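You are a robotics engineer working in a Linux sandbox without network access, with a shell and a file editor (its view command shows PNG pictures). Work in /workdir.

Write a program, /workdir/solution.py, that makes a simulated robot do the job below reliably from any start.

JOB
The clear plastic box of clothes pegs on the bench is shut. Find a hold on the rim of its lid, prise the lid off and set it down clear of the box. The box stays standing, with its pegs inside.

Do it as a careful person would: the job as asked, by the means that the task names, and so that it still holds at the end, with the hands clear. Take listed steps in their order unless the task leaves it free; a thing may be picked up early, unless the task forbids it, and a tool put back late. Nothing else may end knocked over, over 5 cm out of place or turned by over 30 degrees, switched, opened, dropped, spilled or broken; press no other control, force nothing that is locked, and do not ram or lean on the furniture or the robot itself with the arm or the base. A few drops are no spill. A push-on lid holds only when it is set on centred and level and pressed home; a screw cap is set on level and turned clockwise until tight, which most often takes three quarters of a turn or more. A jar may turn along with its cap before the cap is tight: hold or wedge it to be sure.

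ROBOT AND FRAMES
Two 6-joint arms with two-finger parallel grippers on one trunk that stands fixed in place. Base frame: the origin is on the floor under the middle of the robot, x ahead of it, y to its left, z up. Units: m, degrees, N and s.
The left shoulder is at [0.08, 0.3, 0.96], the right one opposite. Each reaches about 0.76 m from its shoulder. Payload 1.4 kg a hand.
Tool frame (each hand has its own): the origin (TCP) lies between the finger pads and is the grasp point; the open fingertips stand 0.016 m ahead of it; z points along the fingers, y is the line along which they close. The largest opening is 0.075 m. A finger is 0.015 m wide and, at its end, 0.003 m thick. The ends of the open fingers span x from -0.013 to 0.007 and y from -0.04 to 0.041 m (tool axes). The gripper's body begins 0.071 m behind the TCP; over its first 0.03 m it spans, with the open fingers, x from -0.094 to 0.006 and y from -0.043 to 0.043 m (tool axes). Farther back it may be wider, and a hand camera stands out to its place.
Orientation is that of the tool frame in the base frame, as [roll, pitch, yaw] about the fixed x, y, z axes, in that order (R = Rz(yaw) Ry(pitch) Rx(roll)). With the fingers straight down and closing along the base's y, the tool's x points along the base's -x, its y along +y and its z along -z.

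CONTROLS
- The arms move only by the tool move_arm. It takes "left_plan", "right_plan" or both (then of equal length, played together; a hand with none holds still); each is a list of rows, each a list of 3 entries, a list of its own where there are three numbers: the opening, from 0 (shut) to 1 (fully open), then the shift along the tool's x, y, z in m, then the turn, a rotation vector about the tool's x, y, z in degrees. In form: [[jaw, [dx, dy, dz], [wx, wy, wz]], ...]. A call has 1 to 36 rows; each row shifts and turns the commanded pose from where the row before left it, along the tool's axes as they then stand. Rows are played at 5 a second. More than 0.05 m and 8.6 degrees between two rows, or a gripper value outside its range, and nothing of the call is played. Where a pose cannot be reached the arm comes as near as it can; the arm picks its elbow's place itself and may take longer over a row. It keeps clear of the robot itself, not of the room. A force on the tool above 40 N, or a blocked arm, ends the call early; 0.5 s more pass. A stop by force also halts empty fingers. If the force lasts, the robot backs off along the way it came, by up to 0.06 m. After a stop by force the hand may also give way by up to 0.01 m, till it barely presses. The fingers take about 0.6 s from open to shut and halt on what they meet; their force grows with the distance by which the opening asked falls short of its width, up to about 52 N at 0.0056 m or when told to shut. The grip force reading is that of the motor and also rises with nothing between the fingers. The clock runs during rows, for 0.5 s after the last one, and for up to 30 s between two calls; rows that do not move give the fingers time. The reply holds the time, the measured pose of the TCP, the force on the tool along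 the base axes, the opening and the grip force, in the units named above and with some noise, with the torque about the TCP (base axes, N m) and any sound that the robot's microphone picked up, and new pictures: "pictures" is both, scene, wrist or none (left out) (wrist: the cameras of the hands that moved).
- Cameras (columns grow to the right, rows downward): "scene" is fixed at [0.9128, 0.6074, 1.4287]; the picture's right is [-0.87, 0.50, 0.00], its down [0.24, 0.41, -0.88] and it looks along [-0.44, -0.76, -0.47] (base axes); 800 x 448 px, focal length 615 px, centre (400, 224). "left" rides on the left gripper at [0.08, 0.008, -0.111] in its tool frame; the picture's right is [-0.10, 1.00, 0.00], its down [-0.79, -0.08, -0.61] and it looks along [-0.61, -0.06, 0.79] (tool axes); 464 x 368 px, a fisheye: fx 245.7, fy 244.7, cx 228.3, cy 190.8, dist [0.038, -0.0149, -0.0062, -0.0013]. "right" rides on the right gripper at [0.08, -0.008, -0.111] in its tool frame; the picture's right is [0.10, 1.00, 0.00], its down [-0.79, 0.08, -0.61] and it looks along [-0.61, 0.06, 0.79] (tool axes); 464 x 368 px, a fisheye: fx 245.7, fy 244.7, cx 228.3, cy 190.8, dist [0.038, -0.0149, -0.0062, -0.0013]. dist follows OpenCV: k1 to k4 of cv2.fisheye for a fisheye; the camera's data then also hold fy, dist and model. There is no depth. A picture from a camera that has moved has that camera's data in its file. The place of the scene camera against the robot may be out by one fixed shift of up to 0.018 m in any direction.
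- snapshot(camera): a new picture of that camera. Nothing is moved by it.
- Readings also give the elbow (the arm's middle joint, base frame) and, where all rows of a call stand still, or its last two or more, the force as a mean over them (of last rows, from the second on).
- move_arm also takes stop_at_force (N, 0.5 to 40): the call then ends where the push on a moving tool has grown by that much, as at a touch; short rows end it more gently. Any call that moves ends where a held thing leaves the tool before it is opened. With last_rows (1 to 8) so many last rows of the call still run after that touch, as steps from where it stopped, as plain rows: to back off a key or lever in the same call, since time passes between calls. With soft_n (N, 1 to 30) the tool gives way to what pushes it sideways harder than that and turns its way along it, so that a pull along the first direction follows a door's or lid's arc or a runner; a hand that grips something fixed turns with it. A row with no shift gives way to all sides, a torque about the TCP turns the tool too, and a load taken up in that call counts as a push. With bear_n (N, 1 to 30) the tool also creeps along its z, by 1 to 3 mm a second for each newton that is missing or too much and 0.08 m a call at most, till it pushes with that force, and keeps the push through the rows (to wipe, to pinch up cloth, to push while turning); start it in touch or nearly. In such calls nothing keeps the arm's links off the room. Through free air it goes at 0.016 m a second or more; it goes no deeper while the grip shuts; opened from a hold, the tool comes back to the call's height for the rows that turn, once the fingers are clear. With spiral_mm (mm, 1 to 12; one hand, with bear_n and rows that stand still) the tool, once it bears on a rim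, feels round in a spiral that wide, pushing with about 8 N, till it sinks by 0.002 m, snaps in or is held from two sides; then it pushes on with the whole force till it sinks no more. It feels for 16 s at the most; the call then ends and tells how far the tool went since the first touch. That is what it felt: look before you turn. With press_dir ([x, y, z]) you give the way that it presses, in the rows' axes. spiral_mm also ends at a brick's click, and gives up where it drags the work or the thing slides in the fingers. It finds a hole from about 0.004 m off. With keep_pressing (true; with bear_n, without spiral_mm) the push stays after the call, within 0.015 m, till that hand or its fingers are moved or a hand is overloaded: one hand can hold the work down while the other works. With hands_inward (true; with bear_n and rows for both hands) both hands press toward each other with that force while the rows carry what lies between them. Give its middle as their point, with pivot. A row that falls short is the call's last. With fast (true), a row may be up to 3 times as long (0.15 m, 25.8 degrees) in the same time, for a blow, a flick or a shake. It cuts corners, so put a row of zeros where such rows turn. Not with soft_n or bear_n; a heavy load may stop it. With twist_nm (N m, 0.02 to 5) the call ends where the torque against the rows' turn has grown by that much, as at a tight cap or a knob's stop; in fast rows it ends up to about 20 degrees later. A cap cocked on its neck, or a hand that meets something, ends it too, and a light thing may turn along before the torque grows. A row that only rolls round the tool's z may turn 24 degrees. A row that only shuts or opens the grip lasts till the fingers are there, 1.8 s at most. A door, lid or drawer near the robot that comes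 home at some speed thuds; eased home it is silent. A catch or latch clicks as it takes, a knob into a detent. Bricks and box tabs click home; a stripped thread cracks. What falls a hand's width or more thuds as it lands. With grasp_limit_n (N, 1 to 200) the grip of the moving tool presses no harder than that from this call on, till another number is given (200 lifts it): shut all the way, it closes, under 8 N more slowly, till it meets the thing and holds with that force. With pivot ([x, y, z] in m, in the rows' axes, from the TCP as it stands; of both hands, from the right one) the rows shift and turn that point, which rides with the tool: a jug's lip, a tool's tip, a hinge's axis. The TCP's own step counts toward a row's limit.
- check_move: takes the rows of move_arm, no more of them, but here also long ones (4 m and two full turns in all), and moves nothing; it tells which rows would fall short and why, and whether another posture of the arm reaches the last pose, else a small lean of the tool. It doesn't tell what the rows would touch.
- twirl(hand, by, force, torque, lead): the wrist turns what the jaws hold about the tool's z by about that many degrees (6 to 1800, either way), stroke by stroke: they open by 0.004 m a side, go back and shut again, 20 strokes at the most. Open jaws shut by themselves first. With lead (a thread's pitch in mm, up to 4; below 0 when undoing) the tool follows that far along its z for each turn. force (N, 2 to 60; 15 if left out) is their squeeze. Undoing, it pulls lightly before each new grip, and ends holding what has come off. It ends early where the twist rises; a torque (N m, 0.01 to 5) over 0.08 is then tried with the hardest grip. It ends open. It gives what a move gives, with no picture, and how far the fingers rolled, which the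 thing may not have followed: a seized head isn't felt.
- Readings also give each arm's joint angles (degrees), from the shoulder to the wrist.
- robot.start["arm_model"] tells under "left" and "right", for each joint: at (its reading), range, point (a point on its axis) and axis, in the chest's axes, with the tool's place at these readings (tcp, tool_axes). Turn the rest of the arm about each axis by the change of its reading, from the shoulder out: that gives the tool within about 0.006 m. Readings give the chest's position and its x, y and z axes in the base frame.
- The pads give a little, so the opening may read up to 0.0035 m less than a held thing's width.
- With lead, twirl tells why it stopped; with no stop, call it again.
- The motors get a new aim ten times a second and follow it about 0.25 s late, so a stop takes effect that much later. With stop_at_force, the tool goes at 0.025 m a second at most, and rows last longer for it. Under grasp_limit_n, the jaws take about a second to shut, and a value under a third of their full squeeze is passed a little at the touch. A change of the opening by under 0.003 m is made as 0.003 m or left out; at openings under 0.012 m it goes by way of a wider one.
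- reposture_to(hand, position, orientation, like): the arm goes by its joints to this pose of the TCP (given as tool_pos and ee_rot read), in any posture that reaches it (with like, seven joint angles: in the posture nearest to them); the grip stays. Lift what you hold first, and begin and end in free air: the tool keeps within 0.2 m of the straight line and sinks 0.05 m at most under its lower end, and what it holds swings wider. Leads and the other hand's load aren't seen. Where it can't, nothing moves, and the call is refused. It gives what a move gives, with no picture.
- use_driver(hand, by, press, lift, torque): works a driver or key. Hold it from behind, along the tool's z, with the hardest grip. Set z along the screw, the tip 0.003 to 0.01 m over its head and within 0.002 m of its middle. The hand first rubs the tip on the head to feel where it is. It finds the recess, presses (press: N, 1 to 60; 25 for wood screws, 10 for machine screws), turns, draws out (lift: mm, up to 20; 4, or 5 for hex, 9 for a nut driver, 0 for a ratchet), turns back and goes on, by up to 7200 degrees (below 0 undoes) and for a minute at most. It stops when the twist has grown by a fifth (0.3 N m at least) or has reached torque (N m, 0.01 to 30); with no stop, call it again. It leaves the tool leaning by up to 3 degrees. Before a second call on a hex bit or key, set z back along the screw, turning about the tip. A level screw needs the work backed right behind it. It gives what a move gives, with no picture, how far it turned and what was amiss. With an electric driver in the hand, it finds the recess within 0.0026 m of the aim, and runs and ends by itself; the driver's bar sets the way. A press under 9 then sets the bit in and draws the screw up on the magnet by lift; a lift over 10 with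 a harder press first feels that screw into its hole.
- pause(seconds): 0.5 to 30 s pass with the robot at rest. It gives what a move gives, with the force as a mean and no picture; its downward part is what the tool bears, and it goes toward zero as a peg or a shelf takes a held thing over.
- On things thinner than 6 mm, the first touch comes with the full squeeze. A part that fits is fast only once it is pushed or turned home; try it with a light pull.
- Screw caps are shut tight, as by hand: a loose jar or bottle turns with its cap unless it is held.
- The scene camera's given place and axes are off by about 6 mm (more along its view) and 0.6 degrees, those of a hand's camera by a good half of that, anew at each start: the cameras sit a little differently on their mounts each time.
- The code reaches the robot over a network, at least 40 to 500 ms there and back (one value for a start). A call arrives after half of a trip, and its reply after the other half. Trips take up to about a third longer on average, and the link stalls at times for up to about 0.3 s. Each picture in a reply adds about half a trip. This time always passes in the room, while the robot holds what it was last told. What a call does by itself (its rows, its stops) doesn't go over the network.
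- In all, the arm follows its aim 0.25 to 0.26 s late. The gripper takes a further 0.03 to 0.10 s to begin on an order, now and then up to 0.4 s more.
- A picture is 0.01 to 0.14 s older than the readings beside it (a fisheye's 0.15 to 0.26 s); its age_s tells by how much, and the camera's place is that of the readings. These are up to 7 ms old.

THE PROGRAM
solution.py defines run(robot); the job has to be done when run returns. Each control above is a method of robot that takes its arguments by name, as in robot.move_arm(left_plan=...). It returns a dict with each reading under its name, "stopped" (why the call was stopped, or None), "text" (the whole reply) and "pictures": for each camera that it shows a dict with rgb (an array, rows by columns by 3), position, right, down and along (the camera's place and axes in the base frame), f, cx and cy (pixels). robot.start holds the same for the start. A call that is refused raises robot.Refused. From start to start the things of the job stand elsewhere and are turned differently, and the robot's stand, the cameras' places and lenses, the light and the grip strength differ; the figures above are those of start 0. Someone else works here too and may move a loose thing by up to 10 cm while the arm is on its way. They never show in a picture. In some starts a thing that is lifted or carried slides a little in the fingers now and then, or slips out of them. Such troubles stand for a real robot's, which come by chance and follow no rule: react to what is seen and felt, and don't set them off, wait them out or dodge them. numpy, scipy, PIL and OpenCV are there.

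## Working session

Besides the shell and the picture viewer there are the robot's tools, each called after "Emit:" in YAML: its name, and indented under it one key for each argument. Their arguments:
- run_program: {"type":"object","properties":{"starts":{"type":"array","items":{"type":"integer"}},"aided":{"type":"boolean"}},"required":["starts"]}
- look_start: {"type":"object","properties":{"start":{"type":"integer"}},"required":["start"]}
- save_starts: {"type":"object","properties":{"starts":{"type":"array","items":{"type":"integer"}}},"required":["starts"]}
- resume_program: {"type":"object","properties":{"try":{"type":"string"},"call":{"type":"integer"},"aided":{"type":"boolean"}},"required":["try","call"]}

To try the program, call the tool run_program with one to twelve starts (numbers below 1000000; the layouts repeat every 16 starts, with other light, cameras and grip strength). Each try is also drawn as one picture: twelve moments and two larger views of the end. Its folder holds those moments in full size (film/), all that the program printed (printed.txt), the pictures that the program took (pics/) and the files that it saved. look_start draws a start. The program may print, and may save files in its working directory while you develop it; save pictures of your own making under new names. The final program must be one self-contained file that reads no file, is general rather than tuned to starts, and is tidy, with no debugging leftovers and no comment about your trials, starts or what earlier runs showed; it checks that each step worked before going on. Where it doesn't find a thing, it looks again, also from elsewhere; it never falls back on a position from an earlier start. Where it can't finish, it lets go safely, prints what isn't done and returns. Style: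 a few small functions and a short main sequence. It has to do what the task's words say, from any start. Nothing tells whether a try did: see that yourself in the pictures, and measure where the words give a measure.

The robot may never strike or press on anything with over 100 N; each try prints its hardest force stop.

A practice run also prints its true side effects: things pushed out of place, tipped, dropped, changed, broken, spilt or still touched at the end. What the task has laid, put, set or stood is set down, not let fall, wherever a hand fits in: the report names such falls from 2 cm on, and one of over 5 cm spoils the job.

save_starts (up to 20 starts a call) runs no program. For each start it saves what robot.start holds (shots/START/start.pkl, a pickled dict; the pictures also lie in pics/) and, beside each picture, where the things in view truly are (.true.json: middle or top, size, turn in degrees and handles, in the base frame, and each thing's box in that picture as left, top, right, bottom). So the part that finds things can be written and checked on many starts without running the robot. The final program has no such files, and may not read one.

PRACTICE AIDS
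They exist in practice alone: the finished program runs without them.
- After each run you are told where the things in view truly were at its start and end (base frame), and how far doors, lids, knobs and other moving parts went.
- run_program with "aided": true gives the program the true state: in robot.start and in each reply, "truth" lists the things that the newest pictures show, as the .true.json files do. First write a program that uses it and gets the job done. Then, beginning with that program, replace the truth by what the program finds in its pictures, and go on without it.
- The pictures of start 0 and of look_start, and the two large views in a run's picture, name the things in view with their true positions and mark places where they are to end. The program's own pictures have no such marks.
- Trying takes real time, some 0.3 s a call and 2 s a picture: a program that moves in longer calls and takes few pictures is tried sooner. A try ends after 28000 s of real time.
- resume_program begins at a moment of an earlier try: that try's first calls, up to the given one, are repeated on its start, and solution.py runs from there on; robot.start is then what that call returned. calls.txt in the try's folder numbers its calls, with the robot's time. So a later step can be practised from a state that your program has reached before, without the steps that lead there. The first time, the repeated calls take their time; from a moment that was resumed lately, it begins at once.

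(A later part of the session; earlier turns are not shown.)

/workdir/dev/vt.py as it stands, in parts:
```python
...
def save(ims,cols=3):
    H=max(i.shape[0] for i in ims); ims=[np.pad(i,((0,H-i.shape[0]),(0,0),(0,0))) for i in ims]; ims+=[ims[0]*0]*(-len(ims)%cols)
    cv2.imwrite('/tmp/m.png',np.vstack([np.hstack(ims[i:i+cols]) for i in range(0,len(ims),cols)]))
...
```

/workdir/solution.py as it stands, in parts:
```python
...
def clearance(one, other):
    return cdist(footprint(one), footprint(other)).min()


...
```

View /workdir/runs/050_start50005/film.png

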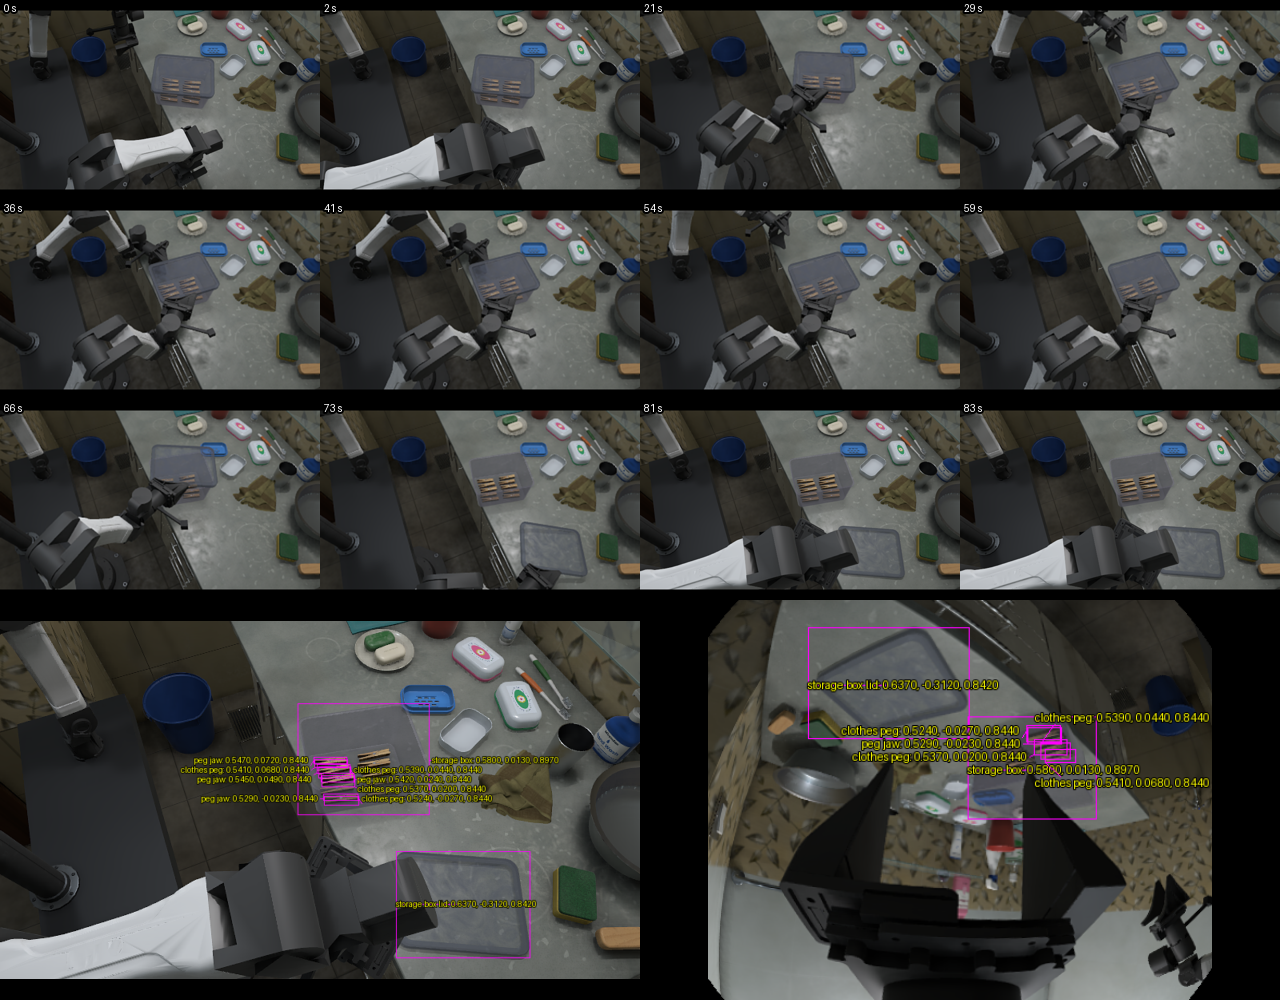

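Emit:
run_program:
  starts: [50008,50009,50010,50011,50012,50013,50014,50015]

```text
start 50008: the program ran to its end; ended at 69 s after 37 calls; force stops 0; side effects: none; picture: runs/051_start50008/film.png
truly, at the start (base frame, m): storage box middle [0.581, 0.037, 0.897], turned -166.0 degrees; clothes peg middle [0.521, 0.07, 0.844], turned -79.0 degrees; peg jaw middle [0.527, 0.067, 0.844], turned to -0.0 degrees (shut 0.0, open 14.0); clothes peg middle [0.544, 0.079, 0.844], turned -77.0 degrees; peg jaw middle [0.551, 0.075, 0.844], turned to -0.0 degrees (shut 0.0, open 14.0); clothes peg middle [0.569, 0.078, 0.844], turned -75.0 degrees; peg jaw middle [0.575, 0.075, 0.844], turned to -0.0 degrees (shut 0.0, open 14.0); clothes peg middle [0.592, 0.087, 0.844], turned -73.0 degrees; peg jaw middle [0.598, 0.084, 0.844], turned to -0.0 degrees (shut 0.0, open 14.0); clothes peg middle [0.614, 0.096, 0.844], turned -80.0 degrees; peg jaw middle [0.62, 0.092, 0.844], turned to -0.0 degrees (shut 0.0, open 14.0); clothes peg middle [0.542, -0.016, 0.844], turned -81.0 degrees; peg jaw middle [0.548, -0.02, 0.844], turned to -0.0 degrees (shut 0.0, open 14.0); storage box lid middle [0.581, 0.037, 0.96], turned -166.0 degrees; clothes peg middle [0.567, -0.017, 0.844], turned -79.0 degrees; peg jaw middle [0.573, -0.02, 0.844], turned to -0.0 degrees (shut 0.0, open 14.0)
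truly, at the end (base frame, m): storage box middle [0.579, 0.036, 0.897], turned -172.0 degrees; storage box lid middle [0.605, 0.371, 0.842], turned -88.0 degrees; clothes peg middle [0.522, 0.075, 0.844], turned -85.0 degrees; peg jaw middle [0.528, 0.071, 0.844], turned to -0.0 degrees (shut 0.0, open 14.0); clothes peg middle [0.546, 0.081, 0.844], turned -83.0 degrees; peg jaw middle [0.552, 0.078, 0.844], turned to -0.0 degrees (shut 0.0, open 14.0); clothes peg middle [0.571, 0.079, 0.844], turned -81.0 degrees; peg jaw middle [0.577, 0.075, 0.844], turned to -0.0 degrees (shut 0.0, open 14.0); clothes peg middle [0.594, 0.085, 0.844], turned -79.0 degrees; peg jaw middle [0.601, 0.081, 0.844], turned to -0.0 degrees (shut 0.0, open 14.0); clothes peg middle [0.618, 0.091, 0.844], turned -86.0 degrees; peg jaw middle [0.624, 0.087, 0.844], turned to -0.0 degrees (shut 0.0, open 14.0); clothes peg middle [0.534, -0.013, 0.844], turned -87.0 degrees
truly, parts that move: peg jaw turns from 0 (shut) to 14 (open) degrees: -0 at the start, -0 to -0 on the way, -0 at the end; peg jaw turns from 0 (shut) to 14 (open) degrees: -0 at the start, -0 to -0 on the way, -0 at the end; peg jaw turns from 0 (shut) to 14 (open) degrees: -0 at the start, -0 to -0 on the way, -0 at the end; peg jaw turns from 0 (shut) to 14 (open) degrees: -0 at the start, -0 to -0 on the way, -0 at the end; peg jaw turns from 0 (shut) to 14 (open) degrees: -0 at the start, -0 to -0 on the way, -0 at the end; peg jaw turns from 0 (shut) to 14 (open) degrees: -0 at the start, -0 to -0 on the way, -0 at the end; peg jaw turns from 0 (shut) to 14 (open) degrees: -0 at the start, -0 to -0 on the way, -0 at the end; peg jaw turns from 0 (shut) to 14 (open) degrees: -0 at the start, -0 to -0 on the way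, -0 at the end
Done: the lid lies on the bench, clear of the box.

start 50009: the program ran to its end; ended at 96 s after 44 calls; force stops 0; side effects: none; picture: runs/051_start50009/film.png
truly, at the start (base frame, m): storage box middle [0.583, 0.19, 0.897], turned -33.0 degrees; peg jaw middle [0.516, 0.181, 0.844], turned to -0.0 degrees (shut 0.0, open 14.0); clothes peg middle [0.517, 0.174, 0.844], turned 53.0 degrees; peg jaw middle [0.569, 0.263, 0.844], turned to -0.0 degrees (shut 0.0, open 14.0); clothes peg middle [0.572, 0.256, 0.844], turned 60.0 degrees; peg jaw middle [0.537, 0.17, 0.844], turned to -0.0 degrees (shut 0.0, open 14.0); peg jaw middle [0.586, 0.245, 0.844], turned to -0.0 degrees (shut 0.0, open 14.0); clothes peg middle [0.539, 0.164, 0.844], turned 60.0 degrees; clothes peg middle [0.588, 0.238, 0.844], turned 58.0 degrees; peg jaw middle [0.559, 0.16, 0.844], turned to -0.0 degrees (shut 0.0, open 14.0); peg jaw middle [0.608, 0.234, 0.844], turned to -0.0 degrees (shut 0.0, open 14.0); clothes peg middle [0.561, 0.153, 0.844], turned 58.0 degrees; storage box lid middle [0.583, 0.19, 0.96], turned -33.0 degrees; clothes peg middle [0.61, 0.227, 0.844], turned 56.0 degrees; peg jaw middle [0.576, 0.142, 0.844], turned to -0.0 degrees (shut 0.0, open 14.0); peg jaw middle [0.63, 0.223, 0.844], turned to -0.0 degrees (shut 0.0, open 14.0)
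truly, at the end (base frame, m): storage box middle [0.586, 0.172, 0.897], turned -50.0 degrees; peg jaw middle [0.518, 0.183, 0.844], turned to -0.0 degrees (shut 0.0, open 14.0); clothes peg middle [0.518, 0.176, 0.844], turned 38.0 degrees; peg jaw middle [0.535, 0.166, 0.844], turned to -0.0 degrees (shut 0.0, open 14.0); clothes peg middle [0.536, 0.159, 0.844], turned 44.0 degrees; peg jaw middle [0.554, 0.149, 0.844], turned to -0.0 degrees (shut 0.0, open 14.0); clothes peg middle [0.554, 0.142, 0.844], turned 42.0 degrees; peg jaw middle [0.593, 0.246, 0.844], turned to -0.0 degrees (shut 0.0, open 14.0); clothes peg middle [0.593, 0.239, 0.844], turned 44.0 degrees; peg jaw middle [0.565, 0.127, 0.844], turned to -0.0 degrees (shut 0.0, open 14.0); peg jaw middle [0.604, 0.224, 0.844], turned to -0.0 degrees (shut 0.0, open 14.0); clothes peg middle [0.565, 0.12, 0.844], turned 40.0 degrees; clothes peg middle [0.604, 0.217, 0.844], turned 41.0 degrees; peg jaw middle [0.584, 0.11, 0.844], turned to -0.0 degrees (shut 0.0, open 14.0); peg jaw middle [0.622, 0.207, 0.844], turned to -0.0 degrees (shut 0.0, open 14.0); clothes peg middle [0.622, 0.2, 0.844], turned 40.0 degrees
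truly, parts that move: peg jaw turns from 0 (shut) to 14 (open) degrees: -0 at the start, -0 to -0 on the way, -0 at the end; peg jaw turns from 0 (shut) to 14 (open) degrees: -0 at the start, -0 to -0 on the way, -0 at the end; peg jaw turns from 0 (shut) to 14 (open) degrees: -0 at the start, -0 to -0 on the way, -0 at the end; peg jaw turns from 0 (shut) to 14 (open) degrees: -0 at the start, -0 to -0 on the way, -0 at the end; peg jaw turns from 0 (shut) to 14 (open) degrees: -0 at the start, -0 to -0 on the way, -0 at the end; peg jaw turns from 0 (shut) to 14 (open) degrees: -0 at the start, -0 to -0 on the way, -0 at the end; peg jaw turns from 0 (shut) to 14 (open) degrees: -0 at the start, -0 to -0 on the way, -0 at the end; peg jaw turns from 0 (shut) to 14 (open) degrees: -0 at the start, -0 to -0 on the way, -0 at the end
Done: the lid lies on the bench, clear of the box.

start 50010: the program ran to its end; ended at 72 s after 37 calls; force stops 0; side effects: none; picture: runs/051_start50010/film.png
truly, at the start (base frame, m): storage box middle [0.617, -0.063, 0.897], turned 98.0 degrees; peg jaw middle [0.571, -0.121, 0.844], turned to -0.0 degrees (shut 0.0, open 14.0); clothes peg middle [0.575, -0.115, 0.844], turned -169.0 degrees; peg jaw middle [0.574, -0.097, 0.844], turned to -0.0 degrees (shut 0.0, open 14.0); clothes peg middle [0.578, -0.09, 0.844], turned -171.0 degrees; peg jaw middle [0.567, -0.073, 0.844], turned to -0.0 degrees (shut 0.0, open 14.0); clothes peg middle [0.571, -0.067, 0.844], turned -173.0 degrees; peg jaw middle [0.561, -0.05, 0.844], turned to -0.0 degrees (shut 0.0, open 14.0); clothes peg middle [0.565, -0.044, 0.844], turned -175.0 degrees; peg jaw middle [0.564, -0.025, 0.844], turned to -0.0 degrees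 (shut 0.0, open 14.0); clothes peg middle [0.568, -0.019, 0.844], turned -177.0 degrees; storage box lid middle [0.617, -0.063, 0.96], turned 98.0 degrees; peg jaw middle [0.668, -0.108, 0.844], turned to -0.0 degrees (shut 0.0, open 14.0); clothes peg middle [0.672, -0.102, 0.844], turned -175.0 degrees; peg jaw middle [0.662, -0.085, 0.844], turned to -0.0 degrees (shut 0.0, open 14.0); clothes peg middle [0.666, -0.079, 0.844], turned -168.0 degrees
truly, at the end (base frame, m): storage box middle [0.619, -0.065, 0.897], turned 92.0 degrees; storage box lid middle [0.594, 0.27, 0.842], turned -176.0 degrees; peg jaw middle [0.565, -0.118, 0.844], turned to -0.0 degrees (shut 0.0, open 14.0); clothes peg middle [0.569, -0.112, 0.844], turned -175.0 degrees; peg jaw middle [0.571, -0.094, 0.844], turned to -0.0 degrees (shut 0.0, open 14.0); clothes peg middle [0.575, -0.088, 0.844], turned -178.0 degrees; peg jaw middle [0.567, -0.069, 0.844], turned to -0.0 degrees (shut 0.0, open 14.0); clothes peg middle [0.572, -0.064, 0.844], turned -180.0 degrees; peg jaw middle [0.564, -0.045, 0.844], turned to -0.0 degrees (shut 0.0, open 14.0); clothes peg middle [0.568, -0.04, 0.844], turned 178.0 degrees; peg jaw middle [0.663, -0.116, 0.844], turned to -0.0 degrees (shut 0.0, open 14.0); clothes peg middle [0.668, -0.111, 0.844], turned 178.0 degrees
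truly, parts that move: peg jaw turns from 0 (shut) to 14 (open) degrees: -0 at the start, -0 to -0 on the way, -0 at the end; peg jaw turns from 0 (shut) to 14 (open) degrees: -0 at the start, -0 to -0 on the way, -0 at the end; peg jaw turns from 0 (shut) to 14 (open) degrees: -0 at the start, -0 to -0 on the way, -0 at the end; peg jaw turns from 0 (shut) to 14 (open) degrees: -0 at the start, -0 to -0 on the way, -0 at the end; peg jaw turns from 0 (shut) to 14 (open) degrees: -0 at the start, -0 to -0 on the way, -0 at the end; peg jaw turns from 0 (shut) to 14 (open) degrees: -0 at the start, -0 to -0 on the way, -0 at the end; peg jaw turns from 0 (shut) to 14 (open) degrees: -0 at the start, -0 to -0 on the way, -0 at the end; peg jaw turns from 0 (shut) to 14 (open) degrees: -0 at the start, -0 to -0 on the way, -0 at the end
Done: the lid lies on the bench, clear of the box.

start 50011: the program ran to its end; ended at 69 s after 39 calls; force stops 0; side effects: none; picture: runs/051_start50011/film.png
truly, at the start (base frame, m): storage box middle [0.663, -0.084, 0.897], turned -87.0 degrees; clothes peg middle [0.619, -0.136, 0.844], turned 0.0 degrees; peg jaw middle [0.624, -0.131, 0.844], turned to -0.0 degrees (shut 0.0, open 14.0); clothes peg middle [0.615, -0.112, 0.844], turned 2.0 degrees; peg jaw middle [0.619, -0.107, 0.844], turned to -0.0 degrees (shut 0.0, open 14.0); clothes peg middle [0.62, -0.088, 0.844], turned 4.0 degrees; peg jaw middle [0.624, -0.082, 0.844], turned to -0.0 degrees (shut 0.0, open 14.0); clothes peg middle [0.616, -0.064, 0.844], turned 6.0 degrees; peg jaw middle [0.62, -0.058, 0.844], turned to -0.0 degrees (shut 0.0, open 14.0); clothes peg middle [0.612, -0.04, 0.844], turned -1.0 degrees; peg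 jaw middle [0.616, -0.035, 0.844], turned to -0.0 degrees (shut 0.0, open 14.0); storage box lid middle [0.663, -0.084, 0.96], turned -87.0 degrees; clothes peg middle [0.708, -0.132, 0.844], turned -2.0 degrees; peg jaw middle [0.713, -0.127, 0.844], turned to -0.0 degrees (shut 0.0, open 14.0); clothes peg middle [0.713, -0.108, 0.844], turned 0.0 degrees; peg jaw middle [0.717, -0.103, 0.844], turned to -0.0 degrees (shut 0.0, open 14.0)
truly, at the end (base frame, m): storage box middle [0.649, -0.093, 0.897], turned -93.0 degrees; storage box lid middle [0.65, 0.253, 0.842], turned 2.0 degrees; clothes peg middle [0.6, -0.143, 0.844], turned -5.0 degrees; peg jaw middle [0.605, -0.138, 0.844], turned to -0.0 degrees (shut 0.0, open 14.0); clothes peg middle [0.598, -0.118, 0.844], turned -3.0 degrees; peg jaw middle [0.603, -0.113, 0.844], turned to -0.0 degrees (shut 0.0, open 14.0); clothes peg middle [0.606, -0.094, 0.844], turned -1.0 degrees; peg jaw middle [0.61, -0.089, 0.844], turned to -0.0 degrees (shut 0.0, open 14.0); clothes peg middle [0.604, -0.07, 0.844], turned 1.0 degrees; peg jaw middle [0.609, -0.064, 0.844], turned to -0.0 degrees (shut 0.0, open 14.0); clothes peg middle [0.69, -0.147, 0.844], turned -8.0 degrees
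truly, parts that move: peg jaw turns from 0 (shut) to 14 (open) degrees: -0 at the start, -0 to -0 on the way, -0 at the end; peg jaw turns from 0 (shut) to 14 (open) degrees: -0 at the start, -0 to -0 on the way, -0 at the end; peg jaw turns from 0 (shut) to 14 (open) degrees: -0 at the start, -0 to -0 on the way, -0 at the end; peg jaw turns from 0 (shut) to 14 (open) degrees: -0 at the start, -0 to -0 on the way, -0 at the end; peg jaw turns from 0 (shut) to 14 (open) degrees: -0 at the start, -0 to -0 on the way, -0 at the end; peg jaw turns from 0 (shut) to 14 (open) degrees: -0 at the start, -0 to -0 on the way, -0 at the end; peg jaw turns from 0 (shut) to 14 (open) degrees: -0 at the start, -0 to -0 on the way, -0 at the end; peg jaw turns from 0 (shut) to 14 (open) degrees: -0 at the start, -0 to -0 on the way, -0 at the end
Done: the lid lies on the bench, clear of the box.

start 50012: the program ran to its end; ended at 77 s after 38 calls; force stops 0; side effects: none; picture: runs/051_start50012/film.png
truly, at the start (base frame, m): storage box middle [0.593, 0.051, 0.897], turned -151.0 degrees; clothes peg middle [0.547, 0.081, 0.844], turned -61.0 degrees; peg jaw middle [0.553, 0.08, 0.844], turned to -0.0 degrees (shut 0.0, open 14.0); clothes peg middle [0.527, 0.067, 0.844], turned -64.0 degrees; peg jaw middle [0.533, 0.065, 0.844], turned to -0.0 degrees (shut 0.0, open 14.0); clothes peg middle [0.57, 0.088, 0.844], turned -59.0 degrees; peg jaw middle [0.577, 0.087, 0.844], turned to -0.0 degrees (shut 0.0, open 14.0); clothes peg middle [0.59, 0.102, 0.844], turned -57.0 degrees; peg jaw middle [0.597, 0.101, 0.844], turned to -0.0 degrees (shut 0.0, open 14.0); clothes peg middle [0.61, 0.116, 0.844], turned -64.0 degrees; peg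 jaw middle [0.617, 0.115, 0.844], turned to -0.0 degrees (shut 0.0, open 14.0); storage box lid middle [0.593, 0.051, 0.96], turned -151.0 degrees; clothes peg middle [0.57, -0.011, 0.844], turned -66.0 degrees; peg jaw middle [0.577, -0.013, 0.844], turned to -0.0 degrees (shut 0.0, open 14.0); clothes peg middle [0.594, -0.004, 0.844], turned -64.0 degrees; peg jaw middle [0.601, -0.006, 0.844], turned to -0.0 degrees (shut 0.0, open 14.0)
truly, at the end (base frame, m): storage box middle [0.59, 0.045, 0.897], turned -157.0 degrees; storage box lid middle [0.6, 0.412, 0.842], turned -115.0 degrees; clothes peg middle [0.525, 0.067, 0.844], turned -69.0 degrees; clothes peg middle [0.547, 0.079, 0.844], turned -67.0 degrees; peg jaw middle [0.532, 0.065, 0.844], turned to -0.0 degrees (shut 0.0, open 14.0); peg jaw middle [0.553, 0.077, 0.844], turned to -0.0 degrees (shut 0.0, open 14.0); clothes peg middle [0.571, 0.083, 0.844], turned -65.0 degrees; peg jaw middle [0.578, 0.081, 0.844], turned to -0.0 degrees (shut 0.0, open 14.0); clothes peg middle [0.592, 0.096, 0.844], turned -63.0 degrees; peg jaw middle [0.599, 0.094, 0.844], turned to -0.0 degrees (shut 0.0, open 14.0); clothes peg middle [0.613, 0.108, 0.844], turned -70.0 degrees; peg jaw middle [0.62, 0.106, 0.844], turned to -0.0 degrees (shut 0.0, open 14.0)
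truly, parts that move: peg jaw turns from 0 (shut) to 14 (open) degrees: -0 at the start, -0 to -0 on the way, -0 at the end; peg jaw turns from 0 (shut) to 14 (open) degrees: -0 at the start, -0 to -0 on the way, -0 at the end; peg jaw turns from 0 (shut) to 14 (open) degrees: -0 at the start, -0 to -0 on the way, -0 at the end; peg jaw turns from 0 (shut) to 14 (open) degrees: -0 at the start, -0 to -0 on the way, -0 at the end; peg jaw turns from 0 (shut) to 14 (open) degrees: -0 at the start, -0 to -0 on the way, -0 at the end; peg jaw turns from 0 (shut) to 14 (open) degrees: -0 at the start, -0 to -0 on the way, -0 at the end; peg jaw turns from 0 (shut) to 14 (open) degrees: -0 at the start, -0 to -0 on the way, -0 at the end; peg jaw turns from 0 (shut) to 14 (open) degrees: -0 at the start, -0 to -0 on the way, -0 at the end
Done: the lid lies on the bench, clear of the box.

start 50013: the program ran to its end; ended at 69 s after 37 calls; force stops 0; side effects: none; picture: runs/051_start50013/film.png
truly, at the start (base frame, m): storage box middle [0.597, 0.148, 0.897], turned 178.0 degrees; clothes peg middle [0.549, 0.196, 0.844], turned -95.0 degrees; peg jaw middle [0.554, 0.191, 0.844], turned to -0.0 degrees (shut 0.0, open 14.0); clothes peg middle [0.573, 0.198, 0.844], turned -93.0 degrees; peg jaw middle [0.578, 0.193, 0.844], turned to -0.0 degrees (shut 0.0, open 14.0); clothes peg middle [0.597, 0.191, 0.844], turned -91.0 degrees; peg jaw middle [0.602, 0.187, 0.844], turned to -0.0 degrees (shut 0.0, open 14.0); clothes peg middle [0.545, 0.108, 0.844], turned -97.0 degrees; clothes peg middle [0.621, 0.193, 0.844], turned -89.0 degrees; peg jaw middle [0.55, 0.102, 0.844], turned to -0.0 degrees (shut 0.0, open 14.0); peg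 jaw middle [0.627, 0.189, 0.844], turned to -0.0 degrees (shut 0.0, open 14.0); storage box lid middle [0.597, 0.148, 0.96], turned 178.0 degrees; clothes peg middle [0.569, 0.1, 0.844], turned -95.0 degrees; clothes peg middle [0.645, 0.195, 0.844], turned -96.0 degrees; peg jaw middle [0.574, 0.095, 0.844], turned to -0.0 degrees (shut 0.0, open 14.0); peg jaw middle [0.65, 0.19, 0.844], turned to -0.0 degrees (shut 0.0, open 14.0)
truly, at the end (base frame, m): storage box middle [0.6, 0.153, 0.897], turned -178.0 degrees; clothes peg middle [0.548, 0.199, 0.844], turned -91.0 degrees; peg jaw middle [0.553, 0.194, 0.844], turned to -0.0 degrees (shut 0.0, open 14.0); clothes peg middle [0.573, 0.202, 0.844], turned -89.0 degrees; peg jaw middle [0.578, 0.197, 0.844], turned to -0.0 degrees (shut 0.0, open 14.0); clothes peg middle [0.597, 0.196, 0.844], turned -87.0 degrees; peg jaw middle [0.603, 0.192, 0.844], turned to -0.0 degrees (shut 0.0, open 14.0); clothes peg middle [0.621, 0.2, 0.844], turned -84.0 degrees; storage box lid middle [0.617, -0.206, 0.842], turned 90.0 degrees; peg jaw middle [0.626, 0.196, 0.844], turned to -0.0 degrees (shut 0.0, open 14.0); clothes peg middle [0.551, 0.109, 0.844], turned -93.0 degrees; peg jaw middle [0.556, 0.104, 0.844], turned to -0.0 degrees (shut 0.0, open 14.0); clothes peg middle [0.645, 0.203, 0.844], turned -92.0 degrees; peg jaw middle [0.651, 0.199, 0.844], turned to -0.0 degrees (shut 0.0, open 14.0); clothes peg middle [0.575, 0.103, 0.844], turned -91.0 degrees; peg jaw middle [0.581, 0.099, 0.844], turned to -0.0 degrees (shut 0.0, open 14.0)
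truly, parts that move: peg jaw turns from 0 (shut) to 14 (open) degrees: -0 at the start, -0 to -0 on the way, -0 at the end; peg jaw turns from 0 (shut) to 14 (open) degrees: -0 at the start, -0 to -0 on the way, -0 at the end; peg jaw turns from 0 (shut) to 14 (open) degrees: -0 at the start, -0 to -0 on the way, -0 at the end; peg jaw turns from 0 (shut) to 14 (open) degrees: -0 at the start, -0 to -0 on the way, -0 at the end; peg jaw turns from 0 (shut) to 14 (open) degrees: -0 at the start, -0 to -0 on the way, -0 at the end; peg jaw turns from 0 (shut) to 14 (open) degrees: -0 at the start, -0 to -0 on the way, -0 at the end; peg jaw turns from 0 (shut) to 14 (open) degrees: -0 at the start, -0 to -0 on the way, -0 at the end; peg jaw turns from 0 (shut) to 14 (open) degrees: -0 at the start, -0 to -0 on the way, -0 at the end
Done: the lid lies on the bench, clear of the box.

start 50014: the program ran to its end; ended at 74 s after 41 calls; force stops 0; side effects: none; picture: runs/051_start50014/film.png
truly, at the start (base frame, m): storage box middle [0.605, -0.108, 0.897], turned -38.0 degrees; clothes peg middle [0.538, -0.119, 0.844], turned 49.0 degrees; peg jaw middle [0.537, -0.112, 0.844], turned to -0.0 degrees (shut 0.0, open 14.0); peg jaw middle [0.557, -0.124, 0.844], turned to -0.0 degrees (shut 0.0, open 14.0); clothes peg middle [0.559, -0.131, 0.844], turned 56.0 degrees; peg jaw middle [0.594, -0.156, 0.844], turned to -0.0 degrees (shut 0.0, open 14.0); peg jaw middle [0.578, -0.136, 0.844], turned to -0.0 degrees (shut 0.0, open 14.0); clothes peg middle [0.58, -0.143, 0.844], turned 54.0 degrees; clothes peg middle [0.595, -0.163, 0.844], turned 52.0 degrees; peg jaw middle [0.615, -0.168, 0.844], turned to -0.0 degrees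 (shut 0.0, open 14.0); clothes peg middle [0.616, -0.175, 0.844], turned 50.0 degrees; storage box lid middle [0.605, -0.108, 0.96], turned -38.0 degrees; peg jaw middle [0.612, -0.054, 0.844], turned to -0.0 degrees (shut 0.0, open 14.0); clothes peg middle [0.614, -0.061, 0.844], turned 53.0 degrees; peg jaw middle [0.597, -0.034, 0.844], turned to -0.0 degrees (shut 0.0, open 14.0); clothes peg middle [0.599, -0.041, 0.844], turned 55.0 degrees
truly, at the end (base frame, m): storage box middle [0.601, -0.101, 0.897], turned -31.0 degrees; storage box lid middle [0.599, -0.438, 0.842], turned -95.0 degrees; clothes peg middle [0.539, -0.121, 0.844], turned 54.0 degrees; peg jaw middle [0.538, -0.114, 0.844], turned to -0.0 degrees (shut 0.0, open 14.0); peg jaw middle [0.559, -0.124, 0.844], turned to -0.0 degrees (shut 0.0, open 14.0); clothes peg middle [0.562, -0.13, 0.844], turned 61.0 degrees; peg jaw middle [0.581, -0.133, 0.844], turned to -0.0 degrees (shut 0.0, open 14.0); peg jaw middle [0.597, -0.151, 0.844], turned to -0.0 degrees (shut 0.0, open 14.0); clothes peg middle [0.583, -0.14, 0.844], turned 60.0 degrees; clothes peg middle [0.6, -0.158, 0.844], turned 58.0 degrees; peg jaw middle [0.62, -0.16, 0.844], turned to -0.0 degrees (shut 0.0, open 14.0); clothes peg middle [0.622, -0.167, 0.844], turned 56.0 degrees
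truly, parts that move: peg jaw turns from 0 (shut) to 14 (open) degrees: -0 at the start, -0 to -0 on the way, -0 at the end; peg jaw turns from 0 (shut) to 14 (open) degrees: -0 at the start, -0 to -0 on the way, -0 at the end; peg jaw turns from 0 (shut) to 14 (open) degrees: -0 at the start, -0 to -0 on the way, -0 at the end; peg jaw turns from 0 (shut) to 14 (open) degrees: -0 at the start, -0 to -0 on the way, -0 at the end; peg jaw turns from 0 (shut) to 14 (open) degrees: -0 at the start, -0 to -0 on the way, -0 at the end; peg jaw turns from 0 (shut) to 14 (open) degrees: -0 at the start, -0 to -0 on the way, -0 at the end; peg jaw turns from 0 (shut) to 14 (open) degrees: -0 at the start, -0 to -0 on the way, -0 at the end; peg jaw turns from 0 (shut) to 14 (open) degrees: -0 at the start, -0 to -0 on the way, -0 at the end
Done: the lid lies on the bench, clear of the box.

start 50015: the program ran to its end; ended at 66 s after 39 calls; force stops 0; side effects: none; picture: runs/051_start50015/film.png
truly, at the start (base frame, m): storage box middle [0.56, 0.026, 0.897], turned 0.0 degrees; peg jaw middle [0.509, 0.079, 0.844], turned to -0.0 degrees (shut 0.0, open 14.0); clothes peg middle [0.514, 0.075, 0.844], turned 93.0 degrees; peg jaw middle [0.533, 0.073, 0.844], turned to -0.0 degrees (shut 0.0, open 14.0); clothes peg middle [0.538, 0.069, 0.844], turned 91.0 degrees; peg jaw middle [0.557, 0.076, 0.844], turned to -0.0 degrees (shut 0.0, open 14.0); clothes peg middle [0.562, 0.072, 0.844], turned 89.0 degrees; peg jaw middle [0.581, 0.079, 0.844], turned to -0.0 degrees (shut 0.0, open 14.0); clothes peg middle [0.586, 0.075, 0.844], turned 87.0 degrees; peg jaw middle [0.508, -0.018, 0.844], turned to -0.0 degrees (shut 0.0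, open 14.0); clothes peg middle [0.514, -0.023, 0.844], turned 87.0 degrees; peg jaw middle [0.605, 0.073, 0.844], turned to -0.0 degrees (shut 0.0, open 14.0); clothes peg middle [0.61, 0.068, 0.844], turned 85.0 degrees; peg jaw middle [0.532, -0.016, 0.844], turned to -0.0 degrees (shut 0.0, open 14.0); clothes peg middle [0.538, -0.02, 0.844], turned 93.0 degrees; storage box lid middle [0.56, 0.026, 0.96], turned 0.0 degrees
truly, at the end (base frame, m): storage box middle [0.554, 0.032, 0.897], turned 3.0 degrees; storage box lid middle [0.601, -0.308, 0.842], turned -89.0 degrees; peg jaw middle [0.5, 0.084, 0.844], turned to -0.0 degrees (shut 0.0, open 14.0); clothes peg middle [0.506, 0.079, 0.844], turned 95.0 degrees; peg jaw middle [0.524, 0.078, 0.844], turned to -0.0 degrees (shut 0.0, open 14.0); clothes peg middle [0.53, 0.074, 0.844], turned 94.0 degrees; peg jaw middle [0.548, 0.083, 0.844], turned to -0.0 degrees (shut 0.0, open 14.0); clothes peg middle [0.554, 0.078, 0.844], turned 92.0 degrees; peg jaw middle [0.572, 0.087, 0.844], turned to -0.0 degrees (shut 0.0, open 14.0); clothes peg middle [0.578, 0.082, 0.844], turned 89.0 degrees; peg jaw middle [0.597, 0.082, 0.844], turned to -0.0 degrees (shut 0.0, open 14.0); clothes peg middle [0.603, 0.078, 0.844], turned 88.0 degrees; peg jaw middle [0.504, -0.014, 0.844], turned to -0.0 degrees (shut 0.0, open 14.0); clothes peg middle [0.509, -0.019, 0.844], turned 89.0 degrees
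truly, parts that move: peg jaw turns from 0 (shut) to 14 (open) degrees: -0 at the start, -0 to -0 on the way, -0 at the end; peg jaw turns from 0 (shut) to 14 (open) degrees: -0 at the start, -0 to -0 on the way, -0 at the end; peg jaw turns from 0 (shut) to 14 (open) degrees: -0 at the start, -0 to -0 on the way, -0 at the end; peg jaw turns from 0 (shut) to 14 (open) degrees: -0 at the start, -0 to -0 on the way, -0 at the end; peg jaw turns from 0 (shut) to 14 (open) degrees: -0 at the start, -0 to -0 on the way, -0 at the end; peg jaw turns from 0 (shut) to 14 (open) degrees: -0 at the start, -0 to -0 on the way, -0 at the end; peg jaw turns from 0 (shut) to 14 (open) degrees: -0 at the start, -0 to -0 on the way, -0 at the end; peg jaw turns from 0 (shut) to 14 (open) degrees: -0 at the start, -0 to -0 on the way, -0 at the end
Done: the lid lies on the bench, clear of the box.
```

View /workdir/runs/051_start50009/film.png

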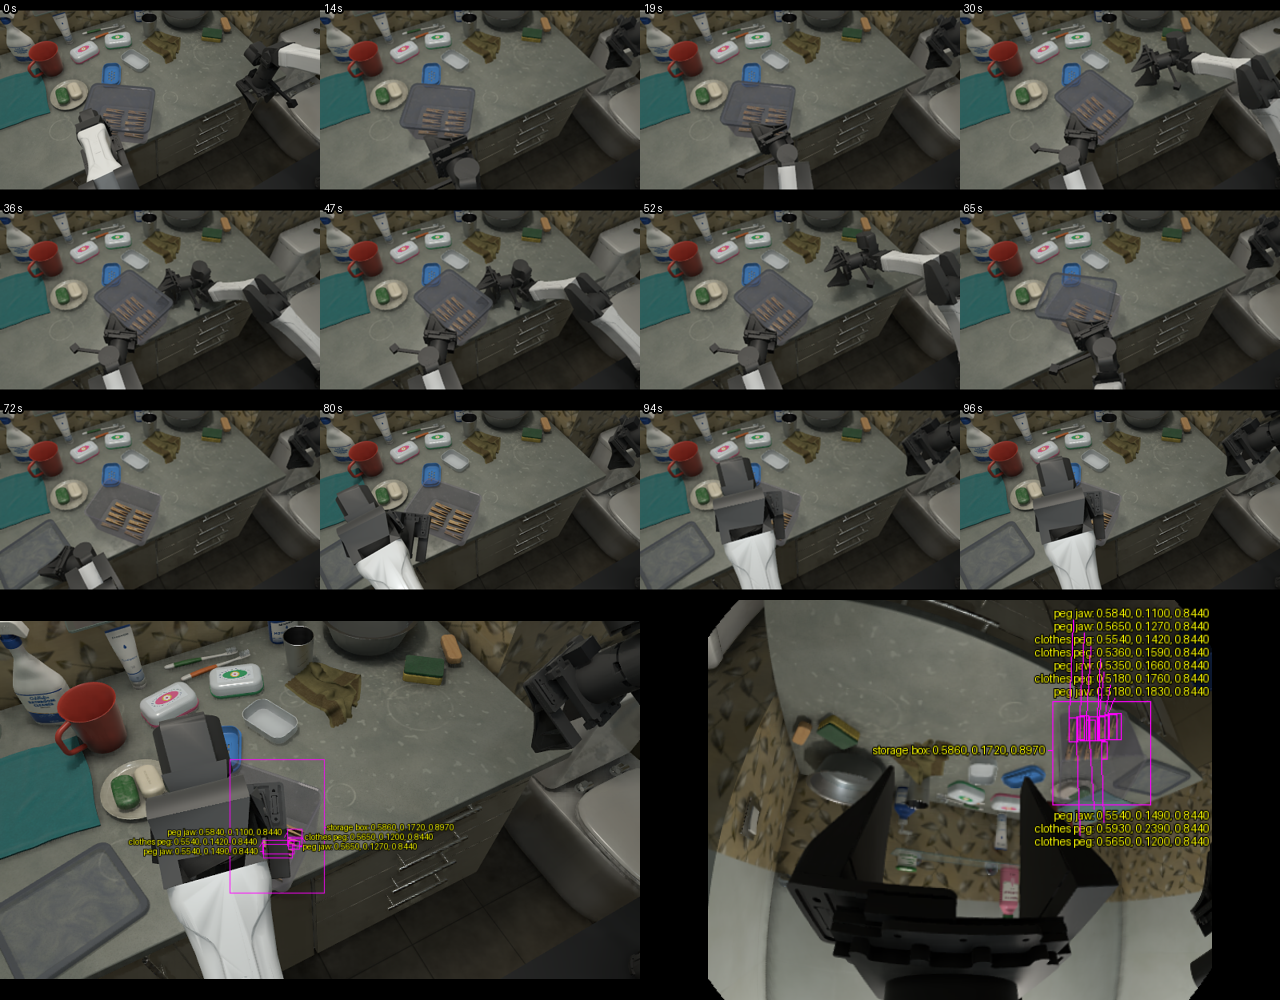

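```bash
cd /workdir && ls runs/051_start50009 runs/051_start50009/pics runs/051_start50009/film; cat runs/051_start50009/printed.txt; for d in runs/050_* runs/051_*; do echo $d $(cat $d/printed.txt | tr '\n' '|'); done
```

```text
runs/051_start50009:
calls.txt
film
film.png
pics
printed.txt
solution.py

runs/051_start50009/film:
00_0s.png
01_14s.png
02_19s.png
03_30s.png
04_36s.png
05_47s.png
06_52s.png
07_65s.png
08_72s.png
09_80s.png
10_94s.png
11_96s.png

runs/051_start50009/pics:
000_left.json
000_left.png
000_right.json
000_right.png
000_scene.json
000_scene.png
002_scene.json
002_scene.png
003_left.json
003_left.png
004_right.json
004_right.png
007_left.json
007_left.png
018_right.json
018_right.png
039_left.json
039_left.png
042_left.json
042_left.png
050_scene.json
050_scene.png
051_left.json
051_left.png
052_right.json
052_right.png
055_scene.json
055_scene.png
056_left.json
056_left.png
057_right.json
057_right.png
Done: the lid lies on the bench, clear of the box.
runs/050_start50000 Done: the lid lies on the bench, clear of the box.|
runs/050_start50001 Done: the lid lies on the bench, clear of the box.|
runs/050_start50002 Done: the lid lies on the bench, clear of the box.|
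runs/050_start50003 Done: the lid lies on the bench, clear of the box.|
runs/050_start50004 Done: the lid lies on the bench, clear of the box.|
runs/050_start50005 Done: the lid lies on the bench, clear of the box.|
runs/050_start50006 Done: the lid lies on the bench, clear of the box.|
runs/050_start50007 Done: the lid lies on the bench, clear of the box.|
runs/051_start50008 Done: the lid lies on the bench, clear of the box.|
runs/051_start50009 Done: the lid lies on the bench, clear of the box.|
runs/051_start50010 Done: the lid lies on the bench, clear of the box.|
runs/051_start50011 Done: the lid lies on the bench, clear of the box.|
runs/051_start50012 Done: the lid lies on the bench, clear of the box.|
runs/051_start50013 Done: the lid lies on the bench, clear of the box.|
runs/051_start50014 Done: the lid lies on the bench, clear of the box.|
runs/051_start50015 Done: the lid lies on the bench, clear of the box.|
```

```bash
cd /workdir && cat > /tmp/meas.py <<'EOF'
import numpy as np, glob, sys
from PIL import Image, ImageDraw
sys.path.insert(0,'/workdir')
import solution as S
D={0:((.609,-.072,122),(.608,-.088,109),(.59,.278,-174)),1:((.616,.006,-15),(.617,.002,-10),(.672,-.337,-90)),
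2:((.59,.149,104),(.587,.149,106),None),3:((.564,-.076,-11),(.555,-.077,-7),(.651,-.385,-76)),
4:((.586,-.089,112),(.589,-.097,104),(.584,.265,-176)),5:((.583,-.004,-119),(.58,.013,-102),(.637,-.312,-117)),
6:((.601,-.016,-70),(.597,-.02,-80),(.596,.325,-9)),7:((.665,-.1,-93),(.654,-.107,-98),(.636,.212,2)),
8:((.581,.037,-166),(.579,.036,-172),(.605,.371,-88)),9:((.583,.19,-33),(.586,.172,-50),None),
10:((.617,-.063,98),(.619,-.065,92),(.594,.27,-176)),11:((.663,-.084,-87),(.649,-.093,-93),(.65,.253,2)),
12:((.593,.051,-151),(.59,.045,-157),(.6,.412,-115)),13:((.597,.148,178),(.6,.153,-178),(.617,-.206,90)),
14:((.605,-.108,-38),(.601,-.101,-31),(.599,-.438,-95)),15:((.56,.026,0),(.554,.032,3),(.601,-.308,-89))}
g=lambda t:np.array([t[0],t[1],np.radians(t[2])])
for k,(a,b,l) in D.items():
    print(50000+k,'box moved %.1f cm, %d deg'%(100*np.hypot(a[0]-b[0],a[1]-b[1]),(b[2]-a[2]+180)%360-180),'lid gap', '%.1f cm'%(100*S.clearance(g(b),g(l))) if l else 'not listed')
ims=[]
for d in sorted(glob.glob('runs/050_*')+glob.glob('runs/051_*')):
    im=Image.open(d+'/film.png').convert('RGB').crop((0,620,640,980)).resize((480,270))
    ImageDraw.Draw(im).text((4,4),d[-5:],fill='white'); ims.append(im)
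M=Image.new('RGB',(1920,1080))
for i,im in enumerate(ims): M.paste(im,(480*(i%4),270*(i//4)))
M.save('dev/ends_050_051.png')
EOF
python /tmp/meas.py; rm -rf __pycache__; cmp solution.py runs/051_start50015/solution.py && cmp solution.py runs/050_start50000/solution.py && echo same; cp solution.py dev/final_051.py; grep -nE "open\(|import os|pickle|truth|start0|aided" solution.py; awk 'length>130' solution.py | wc -l
```

```text
50000 box moved 1.6 cm, -13 deg lid gap 13.2 cm
50001 box moved 0.4 cm, 5 deg lid gap 11.5 cm
50002 box moved 0.3 cm, 2 deg lid gap not listed
50003 box moved 0.9 cm, 4 deg lid gap 8.7 cm
50004 box moved 0.9 cm, -8 deg lid gap 13.2 cm
50005 box moved 1.7 cm, 17 deg lid gap 9.5 cm
50006 box moved 0.6 cm, -10 deg lid gap 10.7 cm
50007 box moved 1.3 cm, -5 deg lid gap 9.0 cm
50008 box moved 0.2 cm, -6 deg lid gap 11.5 cm
50009 box moved 1.8 cm, -17 deg lid gap not listed
50010 box moved 0.3 cm, -6 deg lid gap 12.3 cm
50011 box moved 1.7 cm, -6 deg lid gap 12.8 cm
50012 box moved 0.7 cm, -6 deg lid gap 9.8 cm
50013 box moved 0.6 cm, 4 deg lid gap 14.6 cm
50014 box moved 0.8 cm, 7 deg lid gap 9.8 cm
50015 box moved 0.8 cm, 3 deg lid gap 12.8 cm
same
0
```

View /workdir/dev/ends_050_051.png

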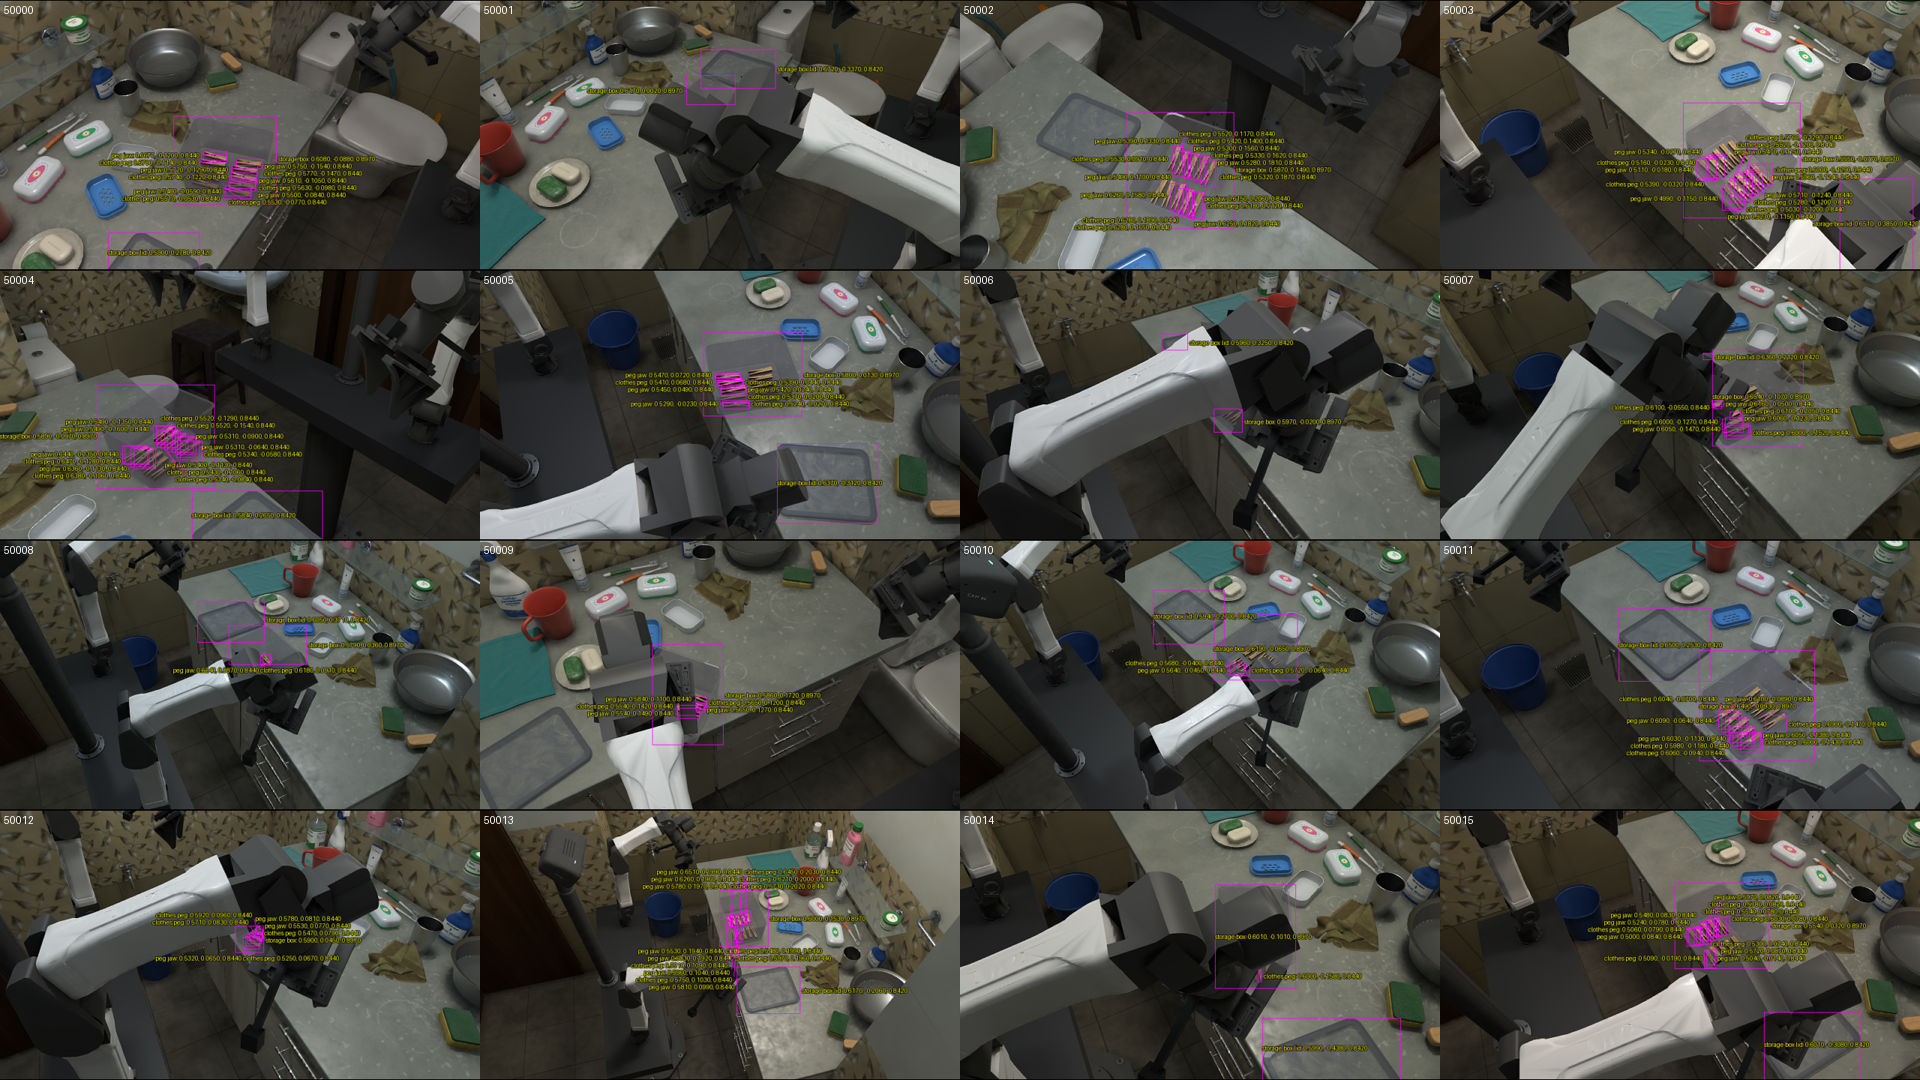

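View /workdir/runs/050_start50002/film.png

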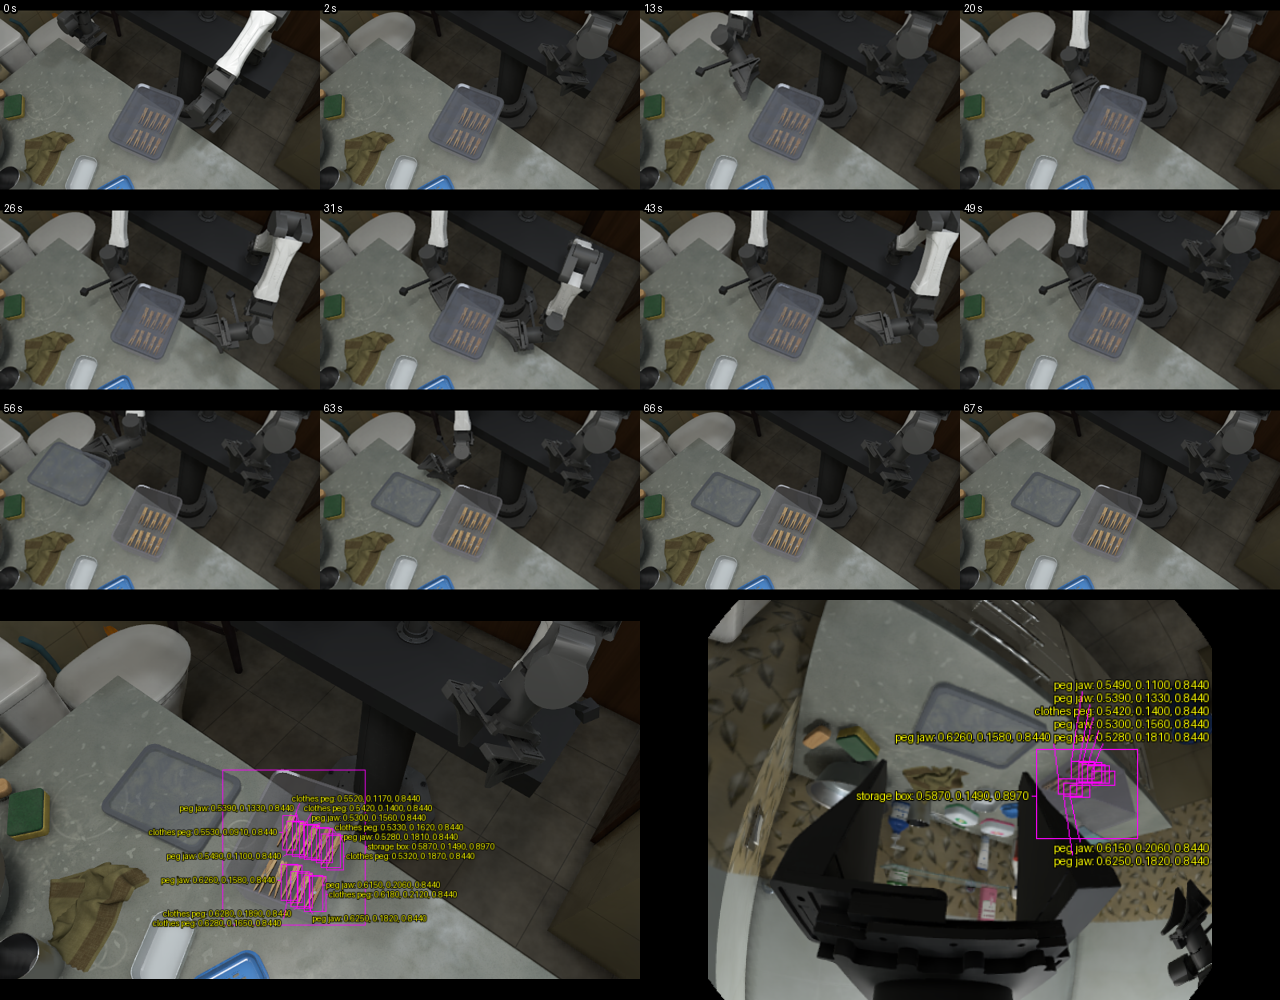

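```bash
cd /workdir; ls
```

```text
dev
pics
runs
shots
solution.py
start0
tab.py
```

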